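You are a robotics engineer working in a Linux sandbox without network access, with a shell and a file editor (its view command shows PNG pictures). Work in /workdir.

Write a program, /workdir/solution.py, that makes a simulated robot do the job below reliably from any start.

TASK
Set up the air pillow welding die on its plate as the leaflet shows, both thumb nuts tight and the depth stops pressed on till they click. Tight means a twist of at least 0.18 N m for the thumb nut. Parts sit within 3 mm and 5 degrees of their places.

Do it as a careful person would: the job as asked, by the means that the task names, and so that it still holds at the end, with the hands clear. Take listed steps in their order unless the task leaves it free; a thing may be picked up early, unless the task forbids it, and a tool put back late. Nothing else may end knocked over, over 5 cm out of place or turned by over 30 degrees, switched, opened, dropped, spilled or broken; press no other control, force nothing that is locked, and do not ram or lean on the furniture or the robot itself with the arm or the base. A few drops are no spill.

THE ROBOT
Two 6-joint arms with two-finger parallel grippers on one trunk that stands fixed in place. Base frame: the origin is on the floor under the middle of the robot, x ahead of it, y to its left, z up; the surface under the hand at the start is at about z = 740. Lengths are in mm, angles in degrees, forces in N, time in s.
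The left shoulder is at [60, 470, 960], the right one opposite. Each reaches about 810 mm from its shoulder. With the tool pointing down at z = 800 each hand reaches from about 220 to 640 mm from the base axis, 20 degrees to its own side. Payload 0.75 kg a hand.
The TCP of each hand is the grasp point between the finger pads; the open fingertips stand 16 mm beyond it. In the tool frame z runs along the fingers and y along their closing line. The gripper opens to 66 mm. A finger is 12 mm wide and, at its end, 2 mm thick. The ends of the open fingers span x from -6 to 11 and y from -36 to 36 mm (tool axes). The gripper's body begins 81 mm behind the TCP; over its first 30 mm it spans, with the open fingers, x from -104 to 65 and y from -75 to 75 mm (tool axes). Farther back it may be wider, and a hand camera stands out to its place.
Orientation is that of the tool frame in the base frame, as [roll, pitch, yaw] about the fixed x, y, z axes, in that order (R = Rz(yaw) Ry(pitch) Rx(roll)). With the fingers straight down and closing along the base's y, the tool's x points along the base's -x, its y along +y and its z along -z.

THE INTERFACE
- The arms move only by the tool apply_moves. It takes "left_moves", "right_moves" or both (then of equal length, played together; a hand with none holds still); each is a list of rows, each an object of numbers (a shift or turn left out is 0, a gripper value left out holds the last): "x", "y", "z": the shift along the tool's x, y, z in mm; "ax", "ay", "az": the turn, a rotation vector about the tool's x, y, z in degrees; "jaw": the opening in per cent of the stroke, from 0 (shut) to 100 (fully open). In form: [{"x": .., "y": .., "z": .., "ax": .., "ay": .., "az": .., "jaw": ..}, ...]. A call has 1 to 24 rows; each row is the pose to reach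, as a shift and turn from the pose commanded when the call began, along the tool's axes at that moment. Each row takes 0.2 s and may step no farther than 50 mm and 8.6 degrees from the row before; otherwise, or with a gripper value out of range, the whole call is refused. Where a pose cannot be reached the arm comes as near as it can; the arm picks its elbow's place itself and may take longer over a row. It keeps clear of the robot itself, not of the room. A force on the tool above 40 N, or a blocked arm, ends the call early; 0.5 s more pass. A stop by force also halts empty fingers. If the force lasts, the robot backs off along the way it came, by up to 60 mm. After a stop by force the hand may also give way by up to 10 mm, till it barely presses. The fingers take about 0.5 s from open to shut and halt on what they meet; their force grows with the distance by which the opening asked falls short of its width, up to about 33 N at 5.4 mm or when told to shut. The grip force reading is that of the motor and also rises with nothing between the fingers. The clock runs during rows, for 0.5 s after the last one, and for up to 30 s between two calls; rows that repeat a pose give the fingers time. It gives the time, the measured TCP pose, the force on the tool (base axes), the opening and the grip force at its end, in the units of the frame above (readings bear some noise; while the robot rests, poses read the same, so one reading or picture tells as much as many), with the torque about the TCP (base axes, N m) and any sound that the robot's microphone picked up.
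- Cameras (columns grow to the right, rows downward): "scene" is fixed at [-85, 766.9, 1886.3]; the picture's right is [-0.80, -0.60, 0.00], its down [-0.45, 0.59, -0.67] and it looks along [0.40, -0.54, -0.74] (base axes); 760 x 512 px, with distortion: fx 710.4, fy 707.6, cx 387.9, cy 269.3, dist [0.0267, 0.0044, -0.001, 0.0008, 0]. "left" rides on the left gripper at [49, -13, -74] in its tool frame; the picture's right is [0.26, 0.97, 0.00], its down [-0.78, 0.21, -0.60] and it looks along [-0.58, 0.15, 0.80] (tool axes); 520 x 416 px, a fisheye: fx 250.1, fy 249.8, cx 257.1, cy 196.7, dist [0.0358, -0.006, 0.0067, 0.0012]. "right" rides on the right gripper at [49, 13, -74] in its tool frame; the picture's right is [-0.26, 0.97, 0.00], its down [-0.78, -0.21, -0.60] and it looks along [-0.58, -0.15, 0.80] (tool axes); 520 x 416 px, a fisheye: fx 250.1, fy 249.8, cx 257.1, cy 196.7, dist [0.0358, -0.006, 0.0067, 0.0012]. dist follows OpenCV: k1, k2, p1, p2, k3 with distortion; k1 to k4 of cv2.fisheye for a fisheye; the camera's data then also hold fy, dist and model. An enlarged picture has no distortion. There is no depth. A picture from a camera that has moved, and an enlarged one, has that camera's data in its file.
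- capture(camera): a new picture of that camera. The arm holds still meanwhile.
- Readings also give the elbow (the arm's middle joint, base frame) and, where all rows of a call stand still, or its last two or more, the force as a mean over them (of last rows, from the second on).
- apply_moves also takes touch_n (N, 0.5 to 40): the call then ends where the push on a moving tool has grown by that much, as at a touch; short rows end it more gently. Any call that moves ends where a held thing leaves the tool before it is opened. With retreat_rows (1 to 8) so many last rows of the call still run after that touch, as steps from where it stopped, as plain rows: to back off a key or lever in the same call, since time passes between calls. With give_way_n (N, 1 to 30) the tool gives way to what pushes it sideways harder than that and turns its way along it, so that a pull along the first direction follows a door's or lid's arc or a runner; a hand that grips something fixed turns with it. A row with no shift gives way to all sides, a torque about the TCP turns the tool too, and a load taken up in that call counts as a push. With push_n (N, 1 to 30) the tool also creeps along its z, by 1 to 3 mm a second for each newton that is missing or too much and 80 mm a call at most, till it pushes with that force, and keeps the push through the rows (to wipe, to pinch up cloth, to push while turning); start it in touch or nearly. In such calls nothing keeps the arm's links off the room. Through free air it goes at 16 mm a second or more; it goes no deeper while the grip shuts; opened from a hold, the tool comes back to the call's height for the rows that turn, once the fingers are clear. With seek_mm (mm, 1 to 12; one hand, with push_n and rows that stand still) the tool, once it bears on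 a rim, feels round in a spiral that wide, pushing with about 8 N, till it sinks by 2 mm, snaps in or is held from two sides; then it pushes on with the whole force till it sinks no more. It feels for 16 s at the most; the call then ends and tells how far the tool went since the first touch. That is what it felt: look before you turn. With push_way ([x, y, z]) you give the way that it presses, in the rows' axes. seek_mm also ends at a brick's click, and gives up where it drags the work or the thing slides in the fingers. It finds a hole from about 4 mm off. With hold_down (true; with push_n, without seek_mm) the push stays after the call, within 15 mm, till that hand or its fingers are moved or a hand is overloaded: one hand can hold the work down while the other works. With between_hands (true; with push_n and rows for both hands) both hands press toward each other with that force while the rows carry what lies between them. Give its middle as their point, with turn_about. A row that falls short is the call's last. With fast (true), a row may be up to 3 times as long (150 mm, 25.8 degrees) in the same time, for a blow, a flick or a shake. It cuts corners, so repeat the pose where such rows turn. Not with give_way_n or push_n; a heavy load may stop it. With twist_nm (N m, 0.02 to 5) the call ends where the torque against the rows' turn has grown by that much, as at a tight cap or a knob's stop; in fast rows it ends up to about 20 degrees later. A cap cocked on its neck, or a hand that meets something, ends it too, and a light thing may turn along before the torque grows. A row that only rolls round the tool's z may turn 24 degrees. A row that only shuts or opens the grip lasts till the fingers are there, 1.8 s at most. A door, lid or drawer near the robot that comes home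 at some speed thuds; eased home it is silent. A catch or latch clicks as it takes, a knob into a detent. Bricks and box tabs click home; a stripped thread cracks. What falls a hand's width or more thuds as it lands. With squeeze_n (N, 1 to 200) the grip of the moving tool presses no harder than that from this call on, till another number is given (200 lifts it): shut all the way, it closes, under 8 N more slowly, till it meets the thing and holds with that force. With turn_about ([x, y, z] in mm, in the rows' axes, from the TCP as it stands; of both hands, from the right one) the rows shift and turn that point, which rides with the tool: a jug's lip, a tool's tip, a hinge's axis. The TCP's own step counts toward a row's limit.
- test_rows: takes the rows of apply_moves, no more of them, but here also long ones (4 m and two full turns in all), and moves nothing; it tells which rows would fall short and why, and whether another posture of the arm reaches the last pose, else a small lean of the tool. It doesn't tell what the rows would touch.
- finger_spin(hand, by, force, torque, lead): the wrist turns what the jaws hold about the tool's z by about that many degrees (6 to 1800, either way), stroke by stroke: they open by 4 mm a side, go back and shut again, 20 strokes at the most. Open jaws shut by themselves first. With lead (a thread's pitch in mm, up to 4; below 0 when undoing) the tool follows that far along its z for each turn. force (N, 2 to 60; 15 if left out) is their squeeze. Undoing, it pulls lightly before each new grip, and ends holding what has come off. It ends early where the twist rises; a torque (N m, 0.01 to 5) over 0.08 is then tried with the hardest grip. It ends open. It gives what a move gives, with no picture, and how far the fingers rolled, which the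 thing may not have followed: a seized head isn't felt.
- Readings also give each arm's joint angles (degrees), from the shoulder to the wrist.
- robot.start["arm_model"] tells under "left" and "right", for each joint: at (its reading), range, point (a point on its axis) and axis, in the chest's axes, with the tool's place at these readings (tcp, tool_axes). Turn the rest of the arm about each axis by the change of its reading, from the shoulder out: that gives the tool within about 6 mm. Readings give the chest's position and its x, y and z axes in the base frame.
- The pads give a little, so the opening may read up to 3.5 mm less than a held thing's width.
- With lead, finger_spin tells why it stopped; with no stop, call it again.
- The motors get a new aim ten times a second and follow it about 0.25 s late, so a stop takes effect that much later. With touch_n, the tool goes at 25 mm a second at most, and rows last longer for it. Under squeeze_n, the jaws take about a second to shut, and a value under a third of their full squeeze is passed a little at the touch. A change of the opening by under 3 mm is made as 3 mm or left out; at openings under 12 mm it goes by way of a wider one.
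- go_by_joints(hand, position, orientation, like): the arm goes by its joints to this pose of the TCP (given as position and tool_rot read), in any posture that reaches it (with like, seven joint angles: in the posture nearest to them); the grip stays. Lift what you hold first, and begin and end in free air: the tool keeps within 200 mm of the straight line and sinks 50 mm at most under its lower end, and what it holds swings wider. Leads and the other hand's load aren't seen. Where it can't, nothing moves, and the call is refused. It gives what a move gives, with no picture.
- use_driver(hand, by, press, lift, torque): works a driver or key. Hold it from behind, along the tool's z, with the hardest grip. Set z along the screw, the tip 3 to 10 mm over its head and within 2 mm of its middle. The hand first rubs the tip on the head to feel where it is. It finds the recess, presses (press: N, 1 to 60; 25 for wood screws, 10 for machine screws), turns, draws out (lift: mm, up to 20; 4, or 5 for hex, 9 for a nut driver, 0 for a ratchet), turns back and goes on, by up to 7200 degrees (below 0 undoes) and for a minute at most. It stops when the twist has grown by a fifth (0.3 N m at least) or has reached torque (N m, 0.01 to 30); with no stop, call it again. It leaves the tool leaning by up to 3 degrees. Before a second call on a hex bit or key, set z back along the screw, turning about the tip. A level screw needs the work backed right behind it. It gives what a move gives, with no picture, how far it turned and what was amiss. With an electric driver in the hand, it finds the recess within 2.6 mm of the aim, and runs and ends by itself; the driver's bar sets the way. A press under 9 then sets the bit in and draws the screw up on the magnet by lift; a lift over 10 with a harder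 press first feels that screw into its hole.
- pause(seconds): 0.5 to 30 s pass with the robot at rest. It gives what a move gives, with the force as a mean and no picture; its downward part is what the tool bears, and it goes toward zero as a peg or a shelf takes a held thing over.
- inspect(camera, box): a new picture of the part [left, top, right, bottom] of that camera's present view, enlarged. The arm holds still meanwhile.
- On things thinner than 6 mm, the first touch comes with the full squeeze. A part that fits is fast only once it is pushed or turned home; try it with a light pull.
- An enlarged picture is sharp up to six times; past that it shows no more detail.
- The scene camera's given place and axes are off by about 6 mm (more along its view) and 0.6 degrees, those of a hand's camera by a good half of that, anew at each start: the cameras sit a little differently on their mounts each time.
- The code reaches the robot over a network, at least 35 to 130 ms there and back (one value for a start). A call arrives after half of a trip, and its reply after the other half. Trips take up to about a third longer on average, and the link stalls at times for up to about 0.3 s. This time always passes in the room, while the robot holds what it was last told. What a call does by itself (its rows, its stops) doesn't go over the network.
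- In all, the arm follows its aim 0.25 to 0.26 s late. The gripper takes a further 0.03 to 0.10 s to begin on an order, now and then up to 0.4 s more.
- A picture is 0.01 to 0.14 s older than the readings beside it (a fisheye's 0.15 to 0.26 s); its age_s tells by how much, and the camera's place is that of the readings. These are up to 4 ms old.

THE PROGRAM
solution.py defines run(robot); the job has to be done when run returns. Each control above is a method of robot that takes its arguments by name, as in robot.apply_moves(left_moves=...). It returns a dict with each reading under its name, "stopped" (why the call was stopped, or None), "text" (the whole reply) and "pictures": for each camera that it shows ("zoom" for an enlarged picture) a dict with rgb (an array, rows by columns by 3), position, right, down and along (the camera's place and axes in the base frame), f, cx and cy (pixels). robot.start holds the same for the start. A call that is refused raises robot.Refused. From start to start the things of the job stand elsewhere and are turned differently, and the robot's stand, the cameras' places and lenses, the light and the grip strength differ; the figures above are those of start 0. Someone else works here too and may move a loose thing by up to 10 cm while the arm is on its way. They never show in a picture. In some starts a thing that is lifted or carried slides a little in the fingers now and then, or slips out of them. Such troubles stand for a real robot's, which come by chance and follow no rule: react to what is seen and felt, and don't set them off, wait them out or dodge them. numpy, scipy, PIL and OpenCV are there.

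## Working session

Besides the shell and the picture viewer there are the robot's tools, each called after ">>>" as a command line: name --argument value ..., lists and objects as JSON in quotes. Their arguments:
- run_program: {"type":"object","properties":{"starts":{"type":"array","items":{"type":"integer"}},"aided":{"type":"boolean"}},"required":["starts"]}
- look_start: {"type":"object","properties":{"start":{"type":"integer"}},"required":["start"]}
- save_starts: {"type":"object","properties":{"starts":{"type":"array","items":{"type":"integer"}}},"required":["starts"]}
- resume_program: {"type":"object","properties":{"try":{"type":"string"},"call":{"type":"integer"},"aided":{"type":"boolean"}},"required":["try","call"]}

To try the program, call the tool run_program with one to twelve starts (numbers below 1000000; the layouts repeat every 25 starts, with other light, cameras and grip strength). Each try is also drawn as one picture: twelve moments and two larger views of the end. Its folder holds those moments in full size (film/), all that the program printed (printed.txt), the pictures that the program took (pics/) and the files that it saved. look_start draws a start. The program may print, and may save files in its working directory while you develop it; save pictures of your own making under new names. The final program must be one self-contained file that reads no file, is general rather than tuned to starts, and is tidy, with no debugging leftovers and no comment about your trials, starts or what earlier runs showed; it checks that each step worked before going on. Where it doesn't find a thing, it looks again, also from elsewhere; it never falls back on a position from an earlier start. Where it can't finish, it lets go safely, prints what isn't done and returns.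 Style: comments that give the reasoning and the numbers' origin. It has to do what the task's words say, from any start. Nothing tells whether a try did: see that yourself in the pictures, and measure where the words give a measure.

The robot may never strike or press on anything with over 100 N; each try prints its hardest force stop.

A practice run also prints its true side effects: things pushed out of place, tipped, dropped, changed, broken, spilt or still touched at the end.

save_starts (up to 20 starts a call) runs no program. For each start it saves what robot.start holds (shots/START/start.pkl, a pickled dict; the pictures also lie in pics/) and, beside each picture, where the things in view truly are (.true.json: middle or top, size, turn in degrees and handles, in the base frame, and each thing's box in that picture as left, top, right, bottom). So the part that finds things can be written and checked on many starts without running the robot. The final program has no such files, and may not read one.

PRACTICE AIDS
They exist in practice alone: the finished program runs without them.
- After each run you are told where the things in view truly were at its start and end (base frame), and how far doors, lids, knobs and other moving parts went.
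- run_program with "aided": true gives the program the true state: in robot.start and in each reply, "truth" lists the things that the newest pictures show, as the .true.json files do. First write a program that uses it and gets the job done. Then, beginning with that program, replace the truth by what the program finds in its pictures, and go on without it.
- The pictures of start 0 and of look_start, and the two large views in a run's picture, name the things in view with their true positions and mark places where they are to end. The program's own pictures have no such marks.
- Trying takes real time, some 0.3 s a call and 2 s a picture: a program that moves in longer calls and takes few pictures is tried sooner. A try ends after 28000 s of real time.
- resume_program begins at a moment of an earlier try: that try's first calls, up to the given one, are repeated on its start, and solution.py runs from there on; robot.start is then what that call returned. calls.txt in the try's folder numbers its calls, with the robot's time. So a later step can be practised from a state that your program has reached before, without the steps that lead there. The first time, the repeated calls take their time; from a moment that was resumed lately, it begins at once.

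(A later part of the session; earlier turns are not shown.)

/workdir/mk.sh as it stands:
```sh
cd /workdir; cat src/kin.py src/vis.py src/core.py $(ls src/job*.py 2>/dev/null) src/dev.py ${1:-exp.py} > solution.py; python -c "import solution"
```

```bash
cd /workdir && cat src/job4.py
```

```text
# ---------------------------------------------------------------- handling
WORK = pose(p=(360, 0, TABLE))  # the plate's place while it is built on: both hands can stand upright over it here
NUT_START, PITCH = 7, 1.25  # a nut drops 4 mm onto its M8 stud and has the other 7 mm to be screwed
# How far a part may be from where it is expected in the fingers (mm, degrees): when they have just shut on it,
# and after a carry, in which it may have slid down.
TAKEN, CARRIED = [1.5, 0.6, 0.6, 0.8, 0.8, 3.0], [0.5, 0.4, 3.0, 1.2, 2.0, 1.5]


class Load:
    """A part in the fingers, with its pose in the tip frame."""
    def __init__(self, arm, kind, hold, T):
        self.arm, self.kind, self.hold, self.mass = arm, kind, hold, MASS[kind]
        self.T = self.taken = T
        corners = np.array([CLOUDS[kind].min(0), CLOUDS[kind].max(0)]) * [0.65, 0, 0]
        self.ends = corners if kind in (*RULES, 'bar') else np.zeros((1, 3))

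    def shape(self):
        return [(SHAPES[self.kind], self.arm.tip @ self.T)]

    def tip_for(self, T):
        return T @ inv(self.T)

    def points(self):
        return move(self.T, CLOUDS[self.kind][::8])

    def look(self):
        return [self.arm.look(), self.arm.look(move(self.arm.tip @ self.T, np.array([0, 0, 8])), 60)]


class Handler(Bench):
    """Takes parts, sets them down and puts them on the plate."""
    def take(self, part, carry):
        arm, hold, skew = self.arms[carry.hand], carry.hold, carry.take.skew
        part.T = spun(part.kind, carry.take.T, -skew)
        self.travel(arm, lifted(carry.take.T @ hold.T, HOVER))
        arm.jaws(max(opening(hold, skew), 40))
        planned, there = carry.take.T @ hold.T, self.measure(part, [arm.look()])
        self.loose.remove(part)
        if not there and not hold.rough:
            raise Trouble(f'a {part.kind} is not where it was')
        part.T = spun(part.kind, part.T, skew)
        tip = part.T @ hold.T
        if hold.rough:  # one picture tells little about how a part leans
            tip[:3, :3] = planned[:3, :3]
        arm.jaws(opening(hold, skew))
        arm.go(lifted(tip, 24))
        arm.step(lifted(tip, 18))
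        arm.settle(lifted(tip, 18), 2.0, 3.0)
        arm.step(tip)
        arm.settle(tip, 1.2, 1.2, tries=1 if hold.rough else 4)  # in a rough hold the fingertips may stand on something
        note('grasp', miss=arm.miss(tip), T=part.T, tip=arm.tip)  # dev
        held = inv(arm.tip) @ part.T
        held[1, 3] -= (inv(arm.tip) @ tip)[1, 3]  # the jaws centre the part between them
        arm.jaws(0)
        note('shut', width=arm.width, held=held, tip=arm.tip)  # dev
        if arm.width < 2.5 or abs(arm.width - hold.width + 0.8) > 3 and not hold.rough:
            hold.extra += 0.5
            raise Trouble(f'the fingers have missed a {part.kind}')
        load = Load(arm, part.kind, hold, held)
        if not hold.rough:
            self.see_load(load, load.look(), TAKEN)
        arm.load, load.taken = load, load.T
        arm.glide([(lifted(tip, HOVER), NO_FORCE)], 15)
        return load

    def see_load(self, load, views, sigma=CARRIED):
        """Measures how the part lies in the fingers."""
        tip = views[0].tip
        may_have_slid = sigma is CARRIED and load.kind not in RULES
        if load.kind in RULES:  # seen end on, a rule shows little but its place between the fingers
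            sigma = np.minimum(sigma, [0.5, 0.6, 0.3, 0.3, 0.3, 0.6])
        fit_from = lambda T, start=None: fit_pose(views, alone(load.kind), T, sigma, self.shapes(tip[:3, 3]), (10, 5, 3, 2), start)
        fit = fit_from(tip @ load.taken, tip @ load.T)
        if may_have_slid and fit.share < 0.6:  # farther than one fit can follow
            slid = [fit_from(tip @ load.taken @ pose(p=(0, 0, -slide))) for slide in (3, 6, 9)]
            fit = max([fit] + [other for other in slid if other.share > fit.share + 0.2], key=lambda f: f.share)
        note('load', kind=load.kind, d=twist(inv(tip @ load.taken) @ fit.T), share=fit.share, count=fit.count, cov=fit.cov, width=load.arm.width)  # dev
        if fit.share < 0.25 or fit.count < 15:
            raise Trouble(f'a {load.kind} lies askew in the fingers')
        load.T = inv(tip) @ fit.T

    def release(self, arm):
        arm.load = None
        arm.go(arm.tip)  # takes the strain off the joints, or the hand would spring aside as it opens
        arm.jaws(max(arm.width + 7, 13))
        tip = arm.tip
        arm.step(raised(arm.hand, tip, 14))
        arm.go(raised(arm.hand, tip, HOVER))

    def set_down(self, load, T):
        arm, tip = load.arm, load.tip_for(T)
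        self.travel(arm, lifted(tip, HOVER))
        arm.glide([(lifted(tip, 12), NO_FORCE)], 15)
        arm.glide([(tip, np.array([0, 0, -2]))])
        part = Part(load.kind, pose(p=np.r_[(arm.tip - tip)[:2, 3], 0]) @ T)
        if abs(tip[2, 1]) > 0.6:
            self.press_upright(load)
        else:
            self.release(arm)
        if load.hold.rough:
            self.look_for(part)
        else:
            self.loose.append(part)

    def look_for(self, part):
        """Finds a part again close to where it was."""
        self.find_missing([arm.look() for arm in self.hover_over(move(part.T, CLOUDS[part.kind].mean(0)), 3, 110)])

    def press_upright(self, load):
        """Lets go of a part that leans on the edge of its base, with the hand's body just clear of the table.

        A rule is then still 14 degrees short of its balance. So the jaws are loosened first, and the upper
        fingertip presses its base on down.
        """
        arm, tip = load.arm, load.arm.tip
        out, up, arm.load = unit(-tip[:3, 2] * [1, 1, 0]), np.array([0, 0, 1]), None
        force = (4 + 2 * 9.81 * load.mass) * (0.3 * out - up)  # more sideways force would slide the part over the mat
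        arm.glide([(tip, force)])
        arm.jaws(load.hold.width + 4.5)
        arm.glide([(pose(p=4 * out - 3 * up) @ tip, force)])
        note('ridge', trace=np.array([[(arm.tip - tip)[:3, 3] @ out, arm.tip[2, 3] - TABLE, arm.width]]), kind=load.kind, tip=tip, hand=arm.hand, tune=[])  # dev
        tip = pose(p=18 * out + 4 * up) @ arm.tip
        arm.glide([(tip, NO_FORCE), (raised(arm.hand, pose(p=12 * out) @ tip, 40), NO_FORCE)], 8)

    def lower(self, load, seat, stages, turn):
        """Takes a part through the stages; returns how far it stays above the end of the last one that it came to."""
        arm, ends = load.arm, move(load.T, load.ends)
        for first, *steps in stages:
            tip = load.tip_for(seat @ first.T @ turn)
            if arm.miss(tip)[1] > 5:
                arm.glide([(tip, NO_FORCE)])
            arm.settle(tip, 1.2, 2, ends, tries=8)
            note('lined', d=twist(inv(tip @ load.T) @ arm.tip @ load.T))  # dev
            stops = [(load.tip_for(seat @ step.T @ turn), seat[:3, :3] @ step.force) for step in steps]
            arm.glide(stops)
            high = arm.miss(stops[-1][0], ends)[1]
            note('lower', kind=load.kind, p=twist(inv(seat) @ arm.tip @ load.T @ inv(turn)), high=high, force=self.rig.reading[arm.hand + '_wrist_force'])  # dev
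            if high > 5:
                break
        return high

    def put_on(self, load, place, end):
        """Puts a part on its place, in the one of its like turns that the pose `end` has, and lets go of it."""
        arm, seat = load.arm, lambda: self.cal.plate() @ place.T
        turn, stages = inv(seat()) @ end, way_in(place.kind, arm.hand, seat())
        start = lambda: lifted(load.tip_for(seat() @ stages[0][0].T @ turn), 2)
        self.travel(arm, lifted(load.tip_for(end), HOVER))
        arm.rest()
        if not self.see_plate([arm.look()], load.shape()):
            raise Trouble('the plate is not where it was')
        # Later tries are made aside along the tool's x, where the camera tells least about the part in the fingers.
        # A rule that has missed has turned in the fingers, and has to be taken anew.
        for aside in (0,) if place.kind in RULES else (0, 0, 1.5, -1.5):
            arm.go(start())
            arm.rest()
            views = load.look()
            self.see_plate(views, load.shape())
            self.see_load(load, views)
            # A part that has missed stands 8 mm too high or more; a nut or a stop, which is not pushed home yet, 4 mm.
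            aim = pose(p=aside * unit(np.r_[arm.tip[:2, 0], 0])) @ seat()
            if self.lower(load, aim, stages, turn) < (2.5 if place.kind in ('nut', 'stop') else 5):
                place.seat = lifted(place.T, NUT_START * (place.kind == 'nut')) @ turn
                return self.release(arm)
            self.cal.loosen_plate(1, 0.3)
            rise = (start() @ load.T - arm.tip @ load.T)[2, 3]
            arm.glide([(arm.tip, NO_FORCE), (lifted(arm.tip, rise), NO_FORCE)], 8)
        load.hold.extra += 0.5
        raise Trouble(f'a {place.kind} does not go in')

    def misfit(self, arm, place):
        """How far the part on a place is from its seat, as the hand over it sees it; None if it is not there."""
        seat = lambda: self.cal.plate() @ place.seat
        views = [arm.look(), arm.look(move(seat(), np.array([0, 0, 12])), 70)]
        self.see_plate(views)
        fit = fit_pose(views, alone(place.kind), seat(), [2, 2, 2, 2, 2, 3], self.shapes(seat()[:3, 3], place), (8, 4, 2, 2))
        note('seat', kind=place.kind, error=twist(inv(seat()) @ fit.T), share=fit.share, count=fit.count)  # dev
        return twist(inv(seat()) @ fit.T) if fit.share > 0.35 and fit.count > 20 else None

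    def is_seated(self, arm, place):
        """Looks at a place from where the hand is and, if that leaves a doubt, from two more sides."""
        # The channel's walls mirror a rule, which then seems up to 4.5 mm too high; one that has missed is 8 mm too high.
        limits = [2.5, 2.5, 6, 7, 7, 5] if place.kind in (*RULES, 'corner') else [2.5, 2.5, 2.5, 4.5, 4.5, 180]
        arm.jaws(50)
        for arm in chain([arm], self.hover_over((self.cal.plate() @ place.seat)[:3, 3], 2, 70)):
            error = self.misfit(arm, place)
            if error is not None and (np.abs(error) < limits).all():
                return True
        return False

    def hand_for(self, place):
        return self.arms['left' if (self.cal.plate() @ place.T)[1, 3] > 0 else 'right']

    def over_nut(self, arm, place, height, spin, aside=0.0):
        """The tip's pose round a nut at that height, with the wrist turned to `spin` and its axis `aside` mm off the stud."""
        q = arm.joints_for(lifted(self.cal.plate() @ place.T, height + 4.5) @ pose(tool(0, 0), (-TIP[0, 3], 0, 0)))
        return self.cal.tip(arm.hand, np.r_[q[:5], spin]) @ pose(p=(-aside, 0, 0))

    def grip_nut(self, arm, place, height, aside):
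        arm.settle(self.over_nut(arm, place, height, arm.q[5], aside), 1.8, 2, tries=5)
        arm.jaws(0)
        if abs(arm.width - 24.5) > 3:
            if arm.width < 12:  # the bare stud is 8 mm thick
                place.seat = None
            raise Trouble('the fingers have missed a nut')

    def screw_down(self, place):
        """Runs a nut down its stud, stroke by stroke of the wrist, until it resists, and then tries how tight it is."""
        arm = self.hand_for(place)
        back = 160 * SIDE[arm.hand]
        self.travel(arm, self.over_nut(arm, place, HOVER, back))
        arm.jaws(38)
        error = self.misfit(arm, place)
        height = np.clip(place.seat[2, 3] - place.T[2, 3] + (0 if error is None else error[2]), 0, NUT_START)
        arm.go(self.over_nut(arm, place, height + 18, back))
        arm.settle(self.over_nut(arm, place, height + 14, back), 2, 3)
        for _ in range(12):
            self.grip_nut(arm, place, height, 1)
            aim, before = arm.aim, arm.q[5]
            stopped = arm.roll(-back, twist_nm=0.15)['stopped']
            height = max(height - PITCH * abs(arm.q[5] - before) / 360, 0)
            place.seat = lifted(place.T, height)
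            note('stroke', stopped=stopped, q=arm.q[5], height=height, m=self.rig.reading[arm.hand + '_moment'][2], w=arm.width)  # dev
            if stopped:
                arm.send(np.r_[aim[:5], arm.q[5]])  # a stop drops the aim that bears the arm's weight
            arm.jaws(38)
            if stopped and self.twist_taken(arm, place, height) > 0.24:  # a third more than asked, for the reading's noise
                arm.go(lifted(arm.tip, HOVER))
                seat, place.seat = place.seat, place.T
                if self.is_seated(arm, place):
                    return
                place.seat = seat
                raise Trouble('a nut is stuck above its bar')
            arm.roll(back)
        raise Trouble('a nut does not get tight')

    def twist_taken(self, arm, place, height):
        """The twist that a nut stands, less the wrist's own friction; it is tried with up to 0.3 N m."""
        turn_on = lambda: arm.roll(arm.aim[5] - 4 * SIDE[arm.hand])[arm.hand + '_moment'][2]
        arm.roll(60 * SIDE[arm.hand])
        friction = np.mean([turn_on() for _ in range(4)][1:])
        self.grip_nut(arm, place, height, TIP[0, 3])
        felt = [turn_on() - friction]
        while len(felt) < 9 and (len(felt) < 2 or min(felt[-2:]) < 0.3):
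            felt.append(turn_on() - friction)
        note('tighten', friction=friction, felt=felt, w=arm.width)  # dev
        arm.roll(arm.q[5])
        arm.jaws(38)
        return sorted(felt)[-2]

    def press_home(self, place):
        """Presses on a stop with the shut fingertips, harder and harder, until it is heard to snap in."""
        arm = self.hand_for(place)
        top = lambda azimuth: pose(tool(azimuth, 0), move(self.cal.plate() @ place.T, np.array([0, 0, 25])))
        azimuth = min(range(0, 360, 15), key=lambda a: strain(self.cal.joints(arm.hand, top(a))) + abs(wrap(a - self.bearing(arm, place))) / 90)
        self.travel(arm, lifted(top(azimuth), 30))
        arm.jaws(50)
        self.see_plate([arm.look()])
        tip = top(azimuth)
        arm.jaws(0)
        arm.go(lifted(tip, 8))
        arm.settle(lifted(tip, 5), 1.2, 2)
        stopped = arm.glide([(tip, np.array([0, 0, -8]))])['stopped']
        there = abs(arm.miss(tip)[1]) < 5  # a pale stop hardly shows on the pale plate, but the fingertips feel it
        for force in range(12, 49 * there, 4):
            if stopped or self.rig.clicked or arm.miss(tip)[1] < -8:  # lower than that, the tips have slid off
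                break
            stopped = arm.glide([(arm.tip, np.array([0, 0, -force]))], 8)['stopped']
            note('press', force=force, d=(arm.tip - tip)[:3, 3], f=self.rig.reading[arm.hand + '_wrist_force'], heard=self.rig.clicked)  # dev
        arm.glide([(arm.tip, NO_FORCE), (lifted(tip, 30), NO_FORCE)], 8)
        if not there:
            place.seat = None
            raise Trouble('a stop is not on its pin')
        if not self.rig.clicked:
            raise Trouble('a stop has not clicked')

    def bearing(self, arm, place):
        x, y, _ = (self.cal.plate() @ place.T)[:3, 3] - SHOULDER[arm.hand]
        return np.degrees(np.arctan2(y, x))
```

```bash
cd /workdir && cat src/job5.py src/dev.py exp.py; cat t43.py
```

```text
# ---------------------------------------------------------------- the job
LEAN = 48  # degrees by which the hand can lean sideways with its fingertips on the mat


class Job(Handler):
    def squared(self):
        """The plate's pose, turned so that its x points away from the robot."""
        return self.cal.plate() @ pose(rz(180 * (abs(wrap(self.cal.x[32])) > 90)))

    def lane(self, margin):
        """The cells that the plate slides over between its own place and the place to work at."""
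        mask = np.zeros(Relief.SIZE, np.uint8)
        corners = np.array([[i * (100 + margin), j * (172 + margin), 0] for i in (-1, 1) for j in (-1, 1)])
        cells = np.array(Relief.cells(np.vstack([move(T, corners) for T in (self.cal.plate(), self.home, WORK)])))
        cv2.fillConvexPoly(mask, cv2.convexHull(cells[::-1].T.astype(np.int32)), 1)
        return mask > 0

    def at_work(self):
        return np.linalg.norm(self.cal.plate()[:3, 3] - WORK[:3, 3]) < 25

    def spots(self, kind, relief, rest, margin=20):
        """Poses on the bare mat with room for a part and the fingers, off the way that the plate has to come."""
        taken = (relief.top[24] > TABLE + 1) | ~self.free | self.lane(20) & (not self.at_work())
        room = cv2.distanceTransform((~taken).astype(np.uint8), cv2.DIST_L2, 3) * CELL
        half = move(rest, CLOUDS[kind])[:, 0].max()
        spine = np.linspace([-half, 0, 0], [half, 0, 0], 9)
        grid = [pose(rz(yaw), (x, y, TABLE)) for x in range(280, 680, 20) for y in range(-480, 481, 20)
                for yaw in range(0, LIKE_AFTER.get(kind, 1) if abs(rest[2, 2]) > 0.8 else 360, 45)]
        room = np.array([room[Relief.cells(move(T, spine))].min() for T in grid])
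        return (np.array(grid) @ rest)[room > max(min(margin, room.max() - 10), 20)]

    def rest_of(self, kind, T, hold=None):
        """How to put down a part that is at T: the nearest way in which it can lie, or from a rough hold just as it is."""
        if hold and hold.rough or kind in FLANGES and not upright(T):
            return resting(kind, -T[2, :3])
        return min([np.eye(4)] + TOPPLED[kind], key=lambda rest: abs(rest[2, 2] - T[2, 2]))

    def righted(self, kind, T):
        """How to put down a part that is at T, so that it stands up or gets nearer to that.

        A round part is turned up by a quarter turn in each carry. Any other is leant on the edge of its base.
        """
        if upright(T):
            return np.eye(4)
        if kind in FLANGES:
            return resting(kind, np.r_[-unit(T[2, :2]), -np.tan(np.radians(LEAN))])
        return TOPPLED[kind][0] if T[2, 2] < -0.8 else np.eye(4)

    def plan(self, part, place):
        """The next thing to do with a part that is to go to a place or, with no place, aside."""
        kind, best = part.kind, Way()
        planner = Planner(self.cal, self.relief(part), kind)
        if at_rest(kind, part.T):
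            best = self.plan_carries(planner, part, place)
        if best.cost == np.inf:  # it leans on something, is hemmed in or lies very far out
            takes = planner.rough_takes(part.T)
            down = -part.T[2, :3] + [part.T[2, 2] < -0.9, 0, 0]  # one on its head is put down so that it falls on its side
            spots = self.spots(kind, planner.relief, resting(kind, down), 45)
            best = best_carry(takes, planner.anywhere(takes, spots, part.T[:3, 3]))
            best.cost, best.seats = best.cost + 60, False
        return best

    def plan_carries(self, planner, part, place):
        """The first carry on the cheapest way, rated by the cost of all the way."""
        kind, relief, standing = part.kind, planner.relief, upright(part.T)
        grips = [(hand, hold) for hand in SIDE for hold in (HOLDS if standing else LYING_HOLDS)[kind]]
        takes = planner.takes(grips, part.T)
        if standing and place:
            puts = planner.seats(grips, self.cal.plate() @ place.T)
        else:
            puts = planner.anywhere(grips, self.spots(kind, relief, self.righted(kind, part.T)), part.T[:3, 3], 620)
        best = best_carry(takes, puts)
        best.seats = bool(standing and place)
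        spots = self.spots(kind, relief, self.rest_of(kind, part.T)) if best.cost > 3.5 and takes and puts else []
        if len(spots):
            detour = 2 + np.linalg.norm(spots[:, :3, 3] - part.T[:3, 3], axis=1) / 1000
            bounds = detour + planner.least(takes, spots) + planner.least(puts, spots)
            for i in np.argsort(bounds)[:40]:
                if bounds[i] >= best.cost:
                    break
                first = best_carry(takes, planner.at(takes, spots[i]))
                first.cost += detour[i] + best_carry(planner.at(puts, spots[i]), puts).cost
                first.seats = False
                best = cheapest([best, first])
        best.cost += 30 * (not standing)
        return best

    def advance(self, parts, place=None):
        """Does the cheapest thing that brings one of the parts nearer to a place, or aside."""
        carry, part = min(((self.plan(part, place), part) for part in parts), key=lambda pair: pair[0].cost)
        if carry.cost == np.inf:
            raise Trouble(f'no {part.kind} can be got at')
        note('plan', kind=part.kind, cost=carry.cost, hand=carry.hand, tilt=carry.hold.tilt, skew=carry.take.skew, T=part.T, end=carry.end)  # dev
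        if carry.seats:
            self.rig.clicked = False
            self.put_on(self.take(part, carry), place, carry.end)
            if place.kind != 'stop' and not self.is_seated(self.arms[carry.hand], place):
                place.seat = None
                raise Trouble(f'a {place.kind} does not sit in its place')
        else:
            self.set_down(self.take(part, carry), carry.end)

    def let_go(self):
        """Sets down what a hand holds, on a free spot of the mat, and lifts the hands clear."""
        for arm in self.arms.values():
            if arm.load:
                kind, grip, relief = arm.load.kind, (arm.hand, arm.load.hold), self.relief()
                spots = self.spots(kind, relief, self.rest_of(kind, arm.tip @ arm.load.T, arm.load.hold))
                for way in Planner(self.cal, relief, kind).anywhere([grip], spots, arm.tip[:3, 3]).values():
                    arm.glide([(arm.tip, NO_FORCE), (raised(arm.hand, arm.tip, 35), NO_FORCE)], 8)
                    self.set_down(arm.load, way.T)
            if arm.load or arm.tip[2, 3] < TABLE + HOVER:
                self.release(arm)

    def clear_lane(self):
        lane = self.lane(10)
        for _ in range(8):
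            parts = [p for p in self.loose if lane[Relief.cells(move(p.T, CLOUDS[p.kind]))].any()]
            if not parts:
                return
            self.advance(parts)
        raise Trouble('the way of the plate does not get clear')

    def reach_plate(self, contacts, opening):
        self.park()
        for hand, arm in self.arms.items():
            self.follow(arm, raised(hand, self.squared() @ contacts[hand], HOVER))
            arm.jaws(50)
            if not self.see_plate([arm.look()]):
                raise Trouble('the plate is not where it was')
            arm.jaws(opening)
            tip = self.squared() @ contacts[hand]
            arm.go(lifted(tip, 14))
            arm.settle(lifted(tip, 10), 1.2, 2)
            arm.step(tip)
            arm.settle(tip, 2, 1, tries=3)
            if arm.miss(tip)[1] > 4:
                raise Trouble("the fingers do not get down to the plate's rim")

    def slide_plate(self, contacts, target):
        """Slides the plate with both hands, whose goals run 9 mm ahead of the one that lags.

        The arms give way by some 30 mm before the plate moves; small steps keep their height meanwhile.
        """
        start = self.squared()
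        way = twist(inv(start) @ target)
        length, done, progress = np.linalg.norm(way[:3]), 0.0, []
        for _ in range(int(length / 3) + 15):
            for hand, arm in self.arms.items():
                arm.step(start @ untwist(way * min(done + 9, length + 4) / length) @ contacts[hand])
            done = min((inv(start) @ arm.tip - contacts[hand])[:3, 3] @ way[:3] for hand, arm in self.arms.items()) / length
            note('drag', done=done, l=(inv(start) @ self.arms['left'].tip)[:3, 3], r=(inv(start) @ self.arms['right'].tip)[:3, 3], w=[a.width for a in self.arms.values()], f=[self.rig.reading[h + '_wrist_force'][0] for h in SIDE])  # dev
            progress.append(done)
            if done > length - 3 or len(progress) > 10 and done < progress[-11] + 3:  # it is there, or stuck
                break
        for arm in self.arms.values():
            arm.go(arm.tip)
        self.cal.x[30:] += (twist(start @ untwist(way * done / length)) - twist(start))[[0, 1, 5]]
        self.cal.loosen_plate(10, 4)

    def leave_plate(self):
        for arm in self.arms.values():
            arm.go(raised(arm.hand, arm.tip, HOVER))
            arm.jaws(66)
        if not all([self.see_plate([arm.look()]) for arm in self.arms.values()]):
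            raise Trouble('the plate has not followed the hands')

    def fetch_plate(self):
        """Pinches the plate's near rim and draws the plate to where the hands can work on it.

        It stays there: with the die on it, it takes too nearly the 40 N at which the arms stop to be slid back.
        """
        if self.at_work():
            return
        self.clear_lane()
        contacts = {hand: stand(hand, -92, 115, 12, 90) for hand in SIDE}
        self.reach_plate(contacts, 28)
        for arm in self.arms.values():
            arm.jaws(0)
            if abs(arm.width - 16.5) > 3:
                raise Trouble("the fingers have missed the plate's rim")
        self.slide_plate(contacts, WORK)
        for arm in self.arms.values():
            arm.jaws(28)
        self.leave_plate()
        for hand, arm in self.arms.items():
            for look in NEAR_LOOKS:
                self.travel(arm, stand(hand, *look))
                self.see_plate([arm.look()])
        if not self.at_work():
            raise Trouble('the plate is not within reach yet')

    def fill(self, place):
        """Brings a part to a place, over stops on the mat if no one hold serves all the way, and makes it fast."""
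        self.fetch_plate()
        for carries in count():
            # What has fallen onto the plate or onto other parts is in the way, and is cleared first.
            parts = [p for p in self.loose if not at_rest(p.kind, p.T)] or [p for p in self.loose if p.kind == place.kind]
            if place.seat is not None:
                break
            if not parts or carries > 8:
                raise Trouble(f'a {place.kind} ' + ('gets no nearer to its place' if parts else 'is not to be found'))
            self.advance(parts, place)
        if place.kind == 'nut':
            self.screw_down(place)
        if place.kind == 'stop':
            self.press_home(place)
        place.done = True

    def insist(self, step, *arguments, tries=10):
        """Does a step; after any trouble it lets go, looks over the whole table again and starts the step anew."""
        for attempt in range(tries):
            try:
                if attempt:
                    self.let_go()
                    checkpoint(self, f'r{SPY[0].n}')  # dev
                    self.survey()
                return step(*arguments)
            except Trouble as trouble:
                note('trouble', text=str(trouble))  # dev
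                print(f'Trouble: {trouble}.')
        raise Trouble(f'{tries} tries have failed')

    def work(self):
        self.calibrate_cameras()
        self.insist(self.survey)
        checkpoint(self, 'survey')  # dev
        for place in self.places:
            self.insist(self.fill, place)
            checkpoint(self, f'p{self.places.index(place)}')  # dev


def run(robot):
    job = Job(robot)
    try:
        job.work()
    except Trouble as trouble:
        print(f'Giving up: {trouble}.')
    with suppress(Trouble):
        job.let_go()
        job.park()
    undone = [place.kind for place in job.places if not place.done]
    print('Not done: ' + ', '.join(undone) if undone else 'The die is set up.')

LOG=[]; SPY=[]
class Spy:
    def __init__(s,robot,n=0): s.robot=robot; s.start=robot.start; s.Refused=robot.Refused; s.n=n; LOG.append(('start',{},robot.start)); SPY.append(s)
    def __getattr__(s,n):
        def f(**k):
            try: r=getattr(s.robot,n)(**k)
            except s.Refused as e: LOG.append(('refused',k,str(e))); raise
            s.n+=1; q=dict(r); q['n']=s.n
            if 'pictures' in q: q['pictures']={c:{a:(cv2.imencode('.png',b)[1] if a=='rgb' else b) for a,b in p.items()} for c,p in q['pictures'].items()}
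            LOG.append((n,k,q)); return r
        return f
def note(tag,**k): k['call']=SPY[0].n if SPY else 0; LOG.append(('note',tag,k))
def freeze(job):
    import zlib
    rig=job.rig; keep=rig.robot,rig.reading,[a.lens for a in rig.arms.values()]
    rig.robot=None; rig.reading={k:v for k,v in rig.reading.items() if k not in('pictures','truth')}
    for a in rig.arms.values():
        if a.lens is not None: a.lens=dict(a.lens,rgb=np.zeros_like(a.lens['rgb']))
    import io
    class Pk(pickle.Pickler):
        def persistent_id(s,o): return o.__name__ if isinstance(o,type) and o.__module__==Spy.__module__ and globals().get(o.__name__) is o else None
    f=io.BytesIO(); Pk(f).dump(job)
    b=zlib.compress(f.getvalue()); rig.robot,rig.reading=keep[:2]
    for a,l in zip(rig.arms.values(),keep[2]): a.lens=l
    return b
def thaw(b,robot=None):
    import zlib,io
    class U(pickle.Unpickler):
        def persistent_load(s,n): return globals()[n]
    job=U(io.BytesIO(zlib.decompress(b))).load(); job.rig.robot=robot
    return job
def checkpoint(job,name): note('ck',name=name,state=freeze(job))
whole_job=run
def run(robot):
    import traceback
    try: exp(Spy(robot,RESUME_CALL))
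    except Exception: print(traceback.format_exc()[-900:])
    finally:
        b=pickle.dumps(LOG)
        for i in range(0,len(b),35000000): open(f'log.{i//35000000:02d}','wb').write(b[i:i+35000000])
RESUME_CALL=0; STATE=None
def exp(robot): whole_job(robot)
exec(open('devlib.py').read())
import copy
seed=int(sys.argv[1]); N=int(sys.argv[2]); mode=sys.argv[3]; rng=np.random.default_rng(seed)
cks={}
if not glob.glob('cks.pkl'):
    for d in sorted(glob.glob('runs/042*')+glob.glob('runs/039*')):
        for k in notes(load(d.split('/')[1]),'ck'):
            if k['name'][0]=='p' and k['name']!='p17': cks[d[5:],k['name']]=k['state']
    pickle.dump(cks,open('cks.pkl','wb'))
cks=pickle.load(open('cks.pkl','rb')); keys=list(cks)
from collections import Counter
C=Counter()
for it in range(N):
    key=keys[rng.integers(len(keys))]; job=thaw(cks[key]); place=[p for p in job.places if not p.done][0]
    parts=[p for p in job.loose if p.kind==place.kind]
    if not parts: continue
    part=parts[rng.integers(len(parts))]; relief=job.relief(part)
    for _ in range(50):
        a=rng.uniform(0,2*np.pi); r=rng.uniform(40,100)
        if mode=='stand': T=pose(p=(r*np.cos(a),r*np.sin(a),0))@spun(part.kind,part.T,rng.uniform(-30,30))
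        else: T=pose(rz(rng.uniform(0,360)),(part.T[0,3]+r*np.cos(a)*.7,part.T[1,3]+r*np.sin(a)*.7,TABLE))@TOPPLED[part.kind][rng.integers(len(TOPPLED[part.kind]))]
        P=move(T,CLOUDS[part.kind])
        if relief.top[12][relief.cells(P)].max()<TABLE+1: break
    else: continue
    part.T=T0=T; seq=[]; t=time.time()
    for n in range(7):
        c=job.plan(part,place)
        if c.cost==np.inf: seq.append('INF'); break
        if c.seats: seq.append('seat'); break
        seq.append('R' if c.cost>=60 and c.hold.rough and c.hold not in LYING_HOLDS[part.kind] else 'c')
        E=c.end
        if abs((E@c.hold.T)[2,1])>0.6:  # stood up
            ax=np.cross(E[:3,2],[0,0,1]); E=pose(rotm(unit(ax)*np.degrees(np.arccos(E[2,2])))@E[:3,:3],(E[0,3],E[1,3],TABLE))
        elif not at_rest(part.kind,E):
            R=min([np.eye(4)]+TOPPLED[part.kind][:-1 if len(TOPPLED[part.kind])>1 else None],key=lambda r:np.abs(r[2,:3]-E[2,:3]).sum()); E=pose(rz(rng.uniform(0,360)),(E[0,3],E[1,3],TABLE))@R
        part.T=E
    C[part.kind,' '.join(seq)]+=1
    if seq[-1]!='seat' or len(seq)>4: print(key,part.kind,twist(T0).round(),'far',remoteness(T0[:3,3]).round(),seq,twist(part.T).round(),round(time.time()-t),flush=True)
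for k in sorted(C): print(k,C[k],end='; ')
```

```bash
cd /workdir && sh mk.sh && (timeout 3000 python t43.py 2 150 topple > t43_topple.txt 2>&1 &) ; sleep 2; df -h . | tail -1; du -sh runs; ls runs | tail -30
```

```text
/dev/vda        252G  6.4G   75G   8% /
4.9G	runs
037_start1
037_start8
038_start1
038_start9
039_start26
039_start30
039_start33
039_start34
039_start37
039_start38
039_start39
039_start40
039_start41
039_start42
039_start43
039_start44
040_start40
041_start40
042_start30
042_start33
042_start37
042_start52
042_start53
042_start54
042_start56
042_start60
042_start61
042_start64
042_start65
042_start66
```

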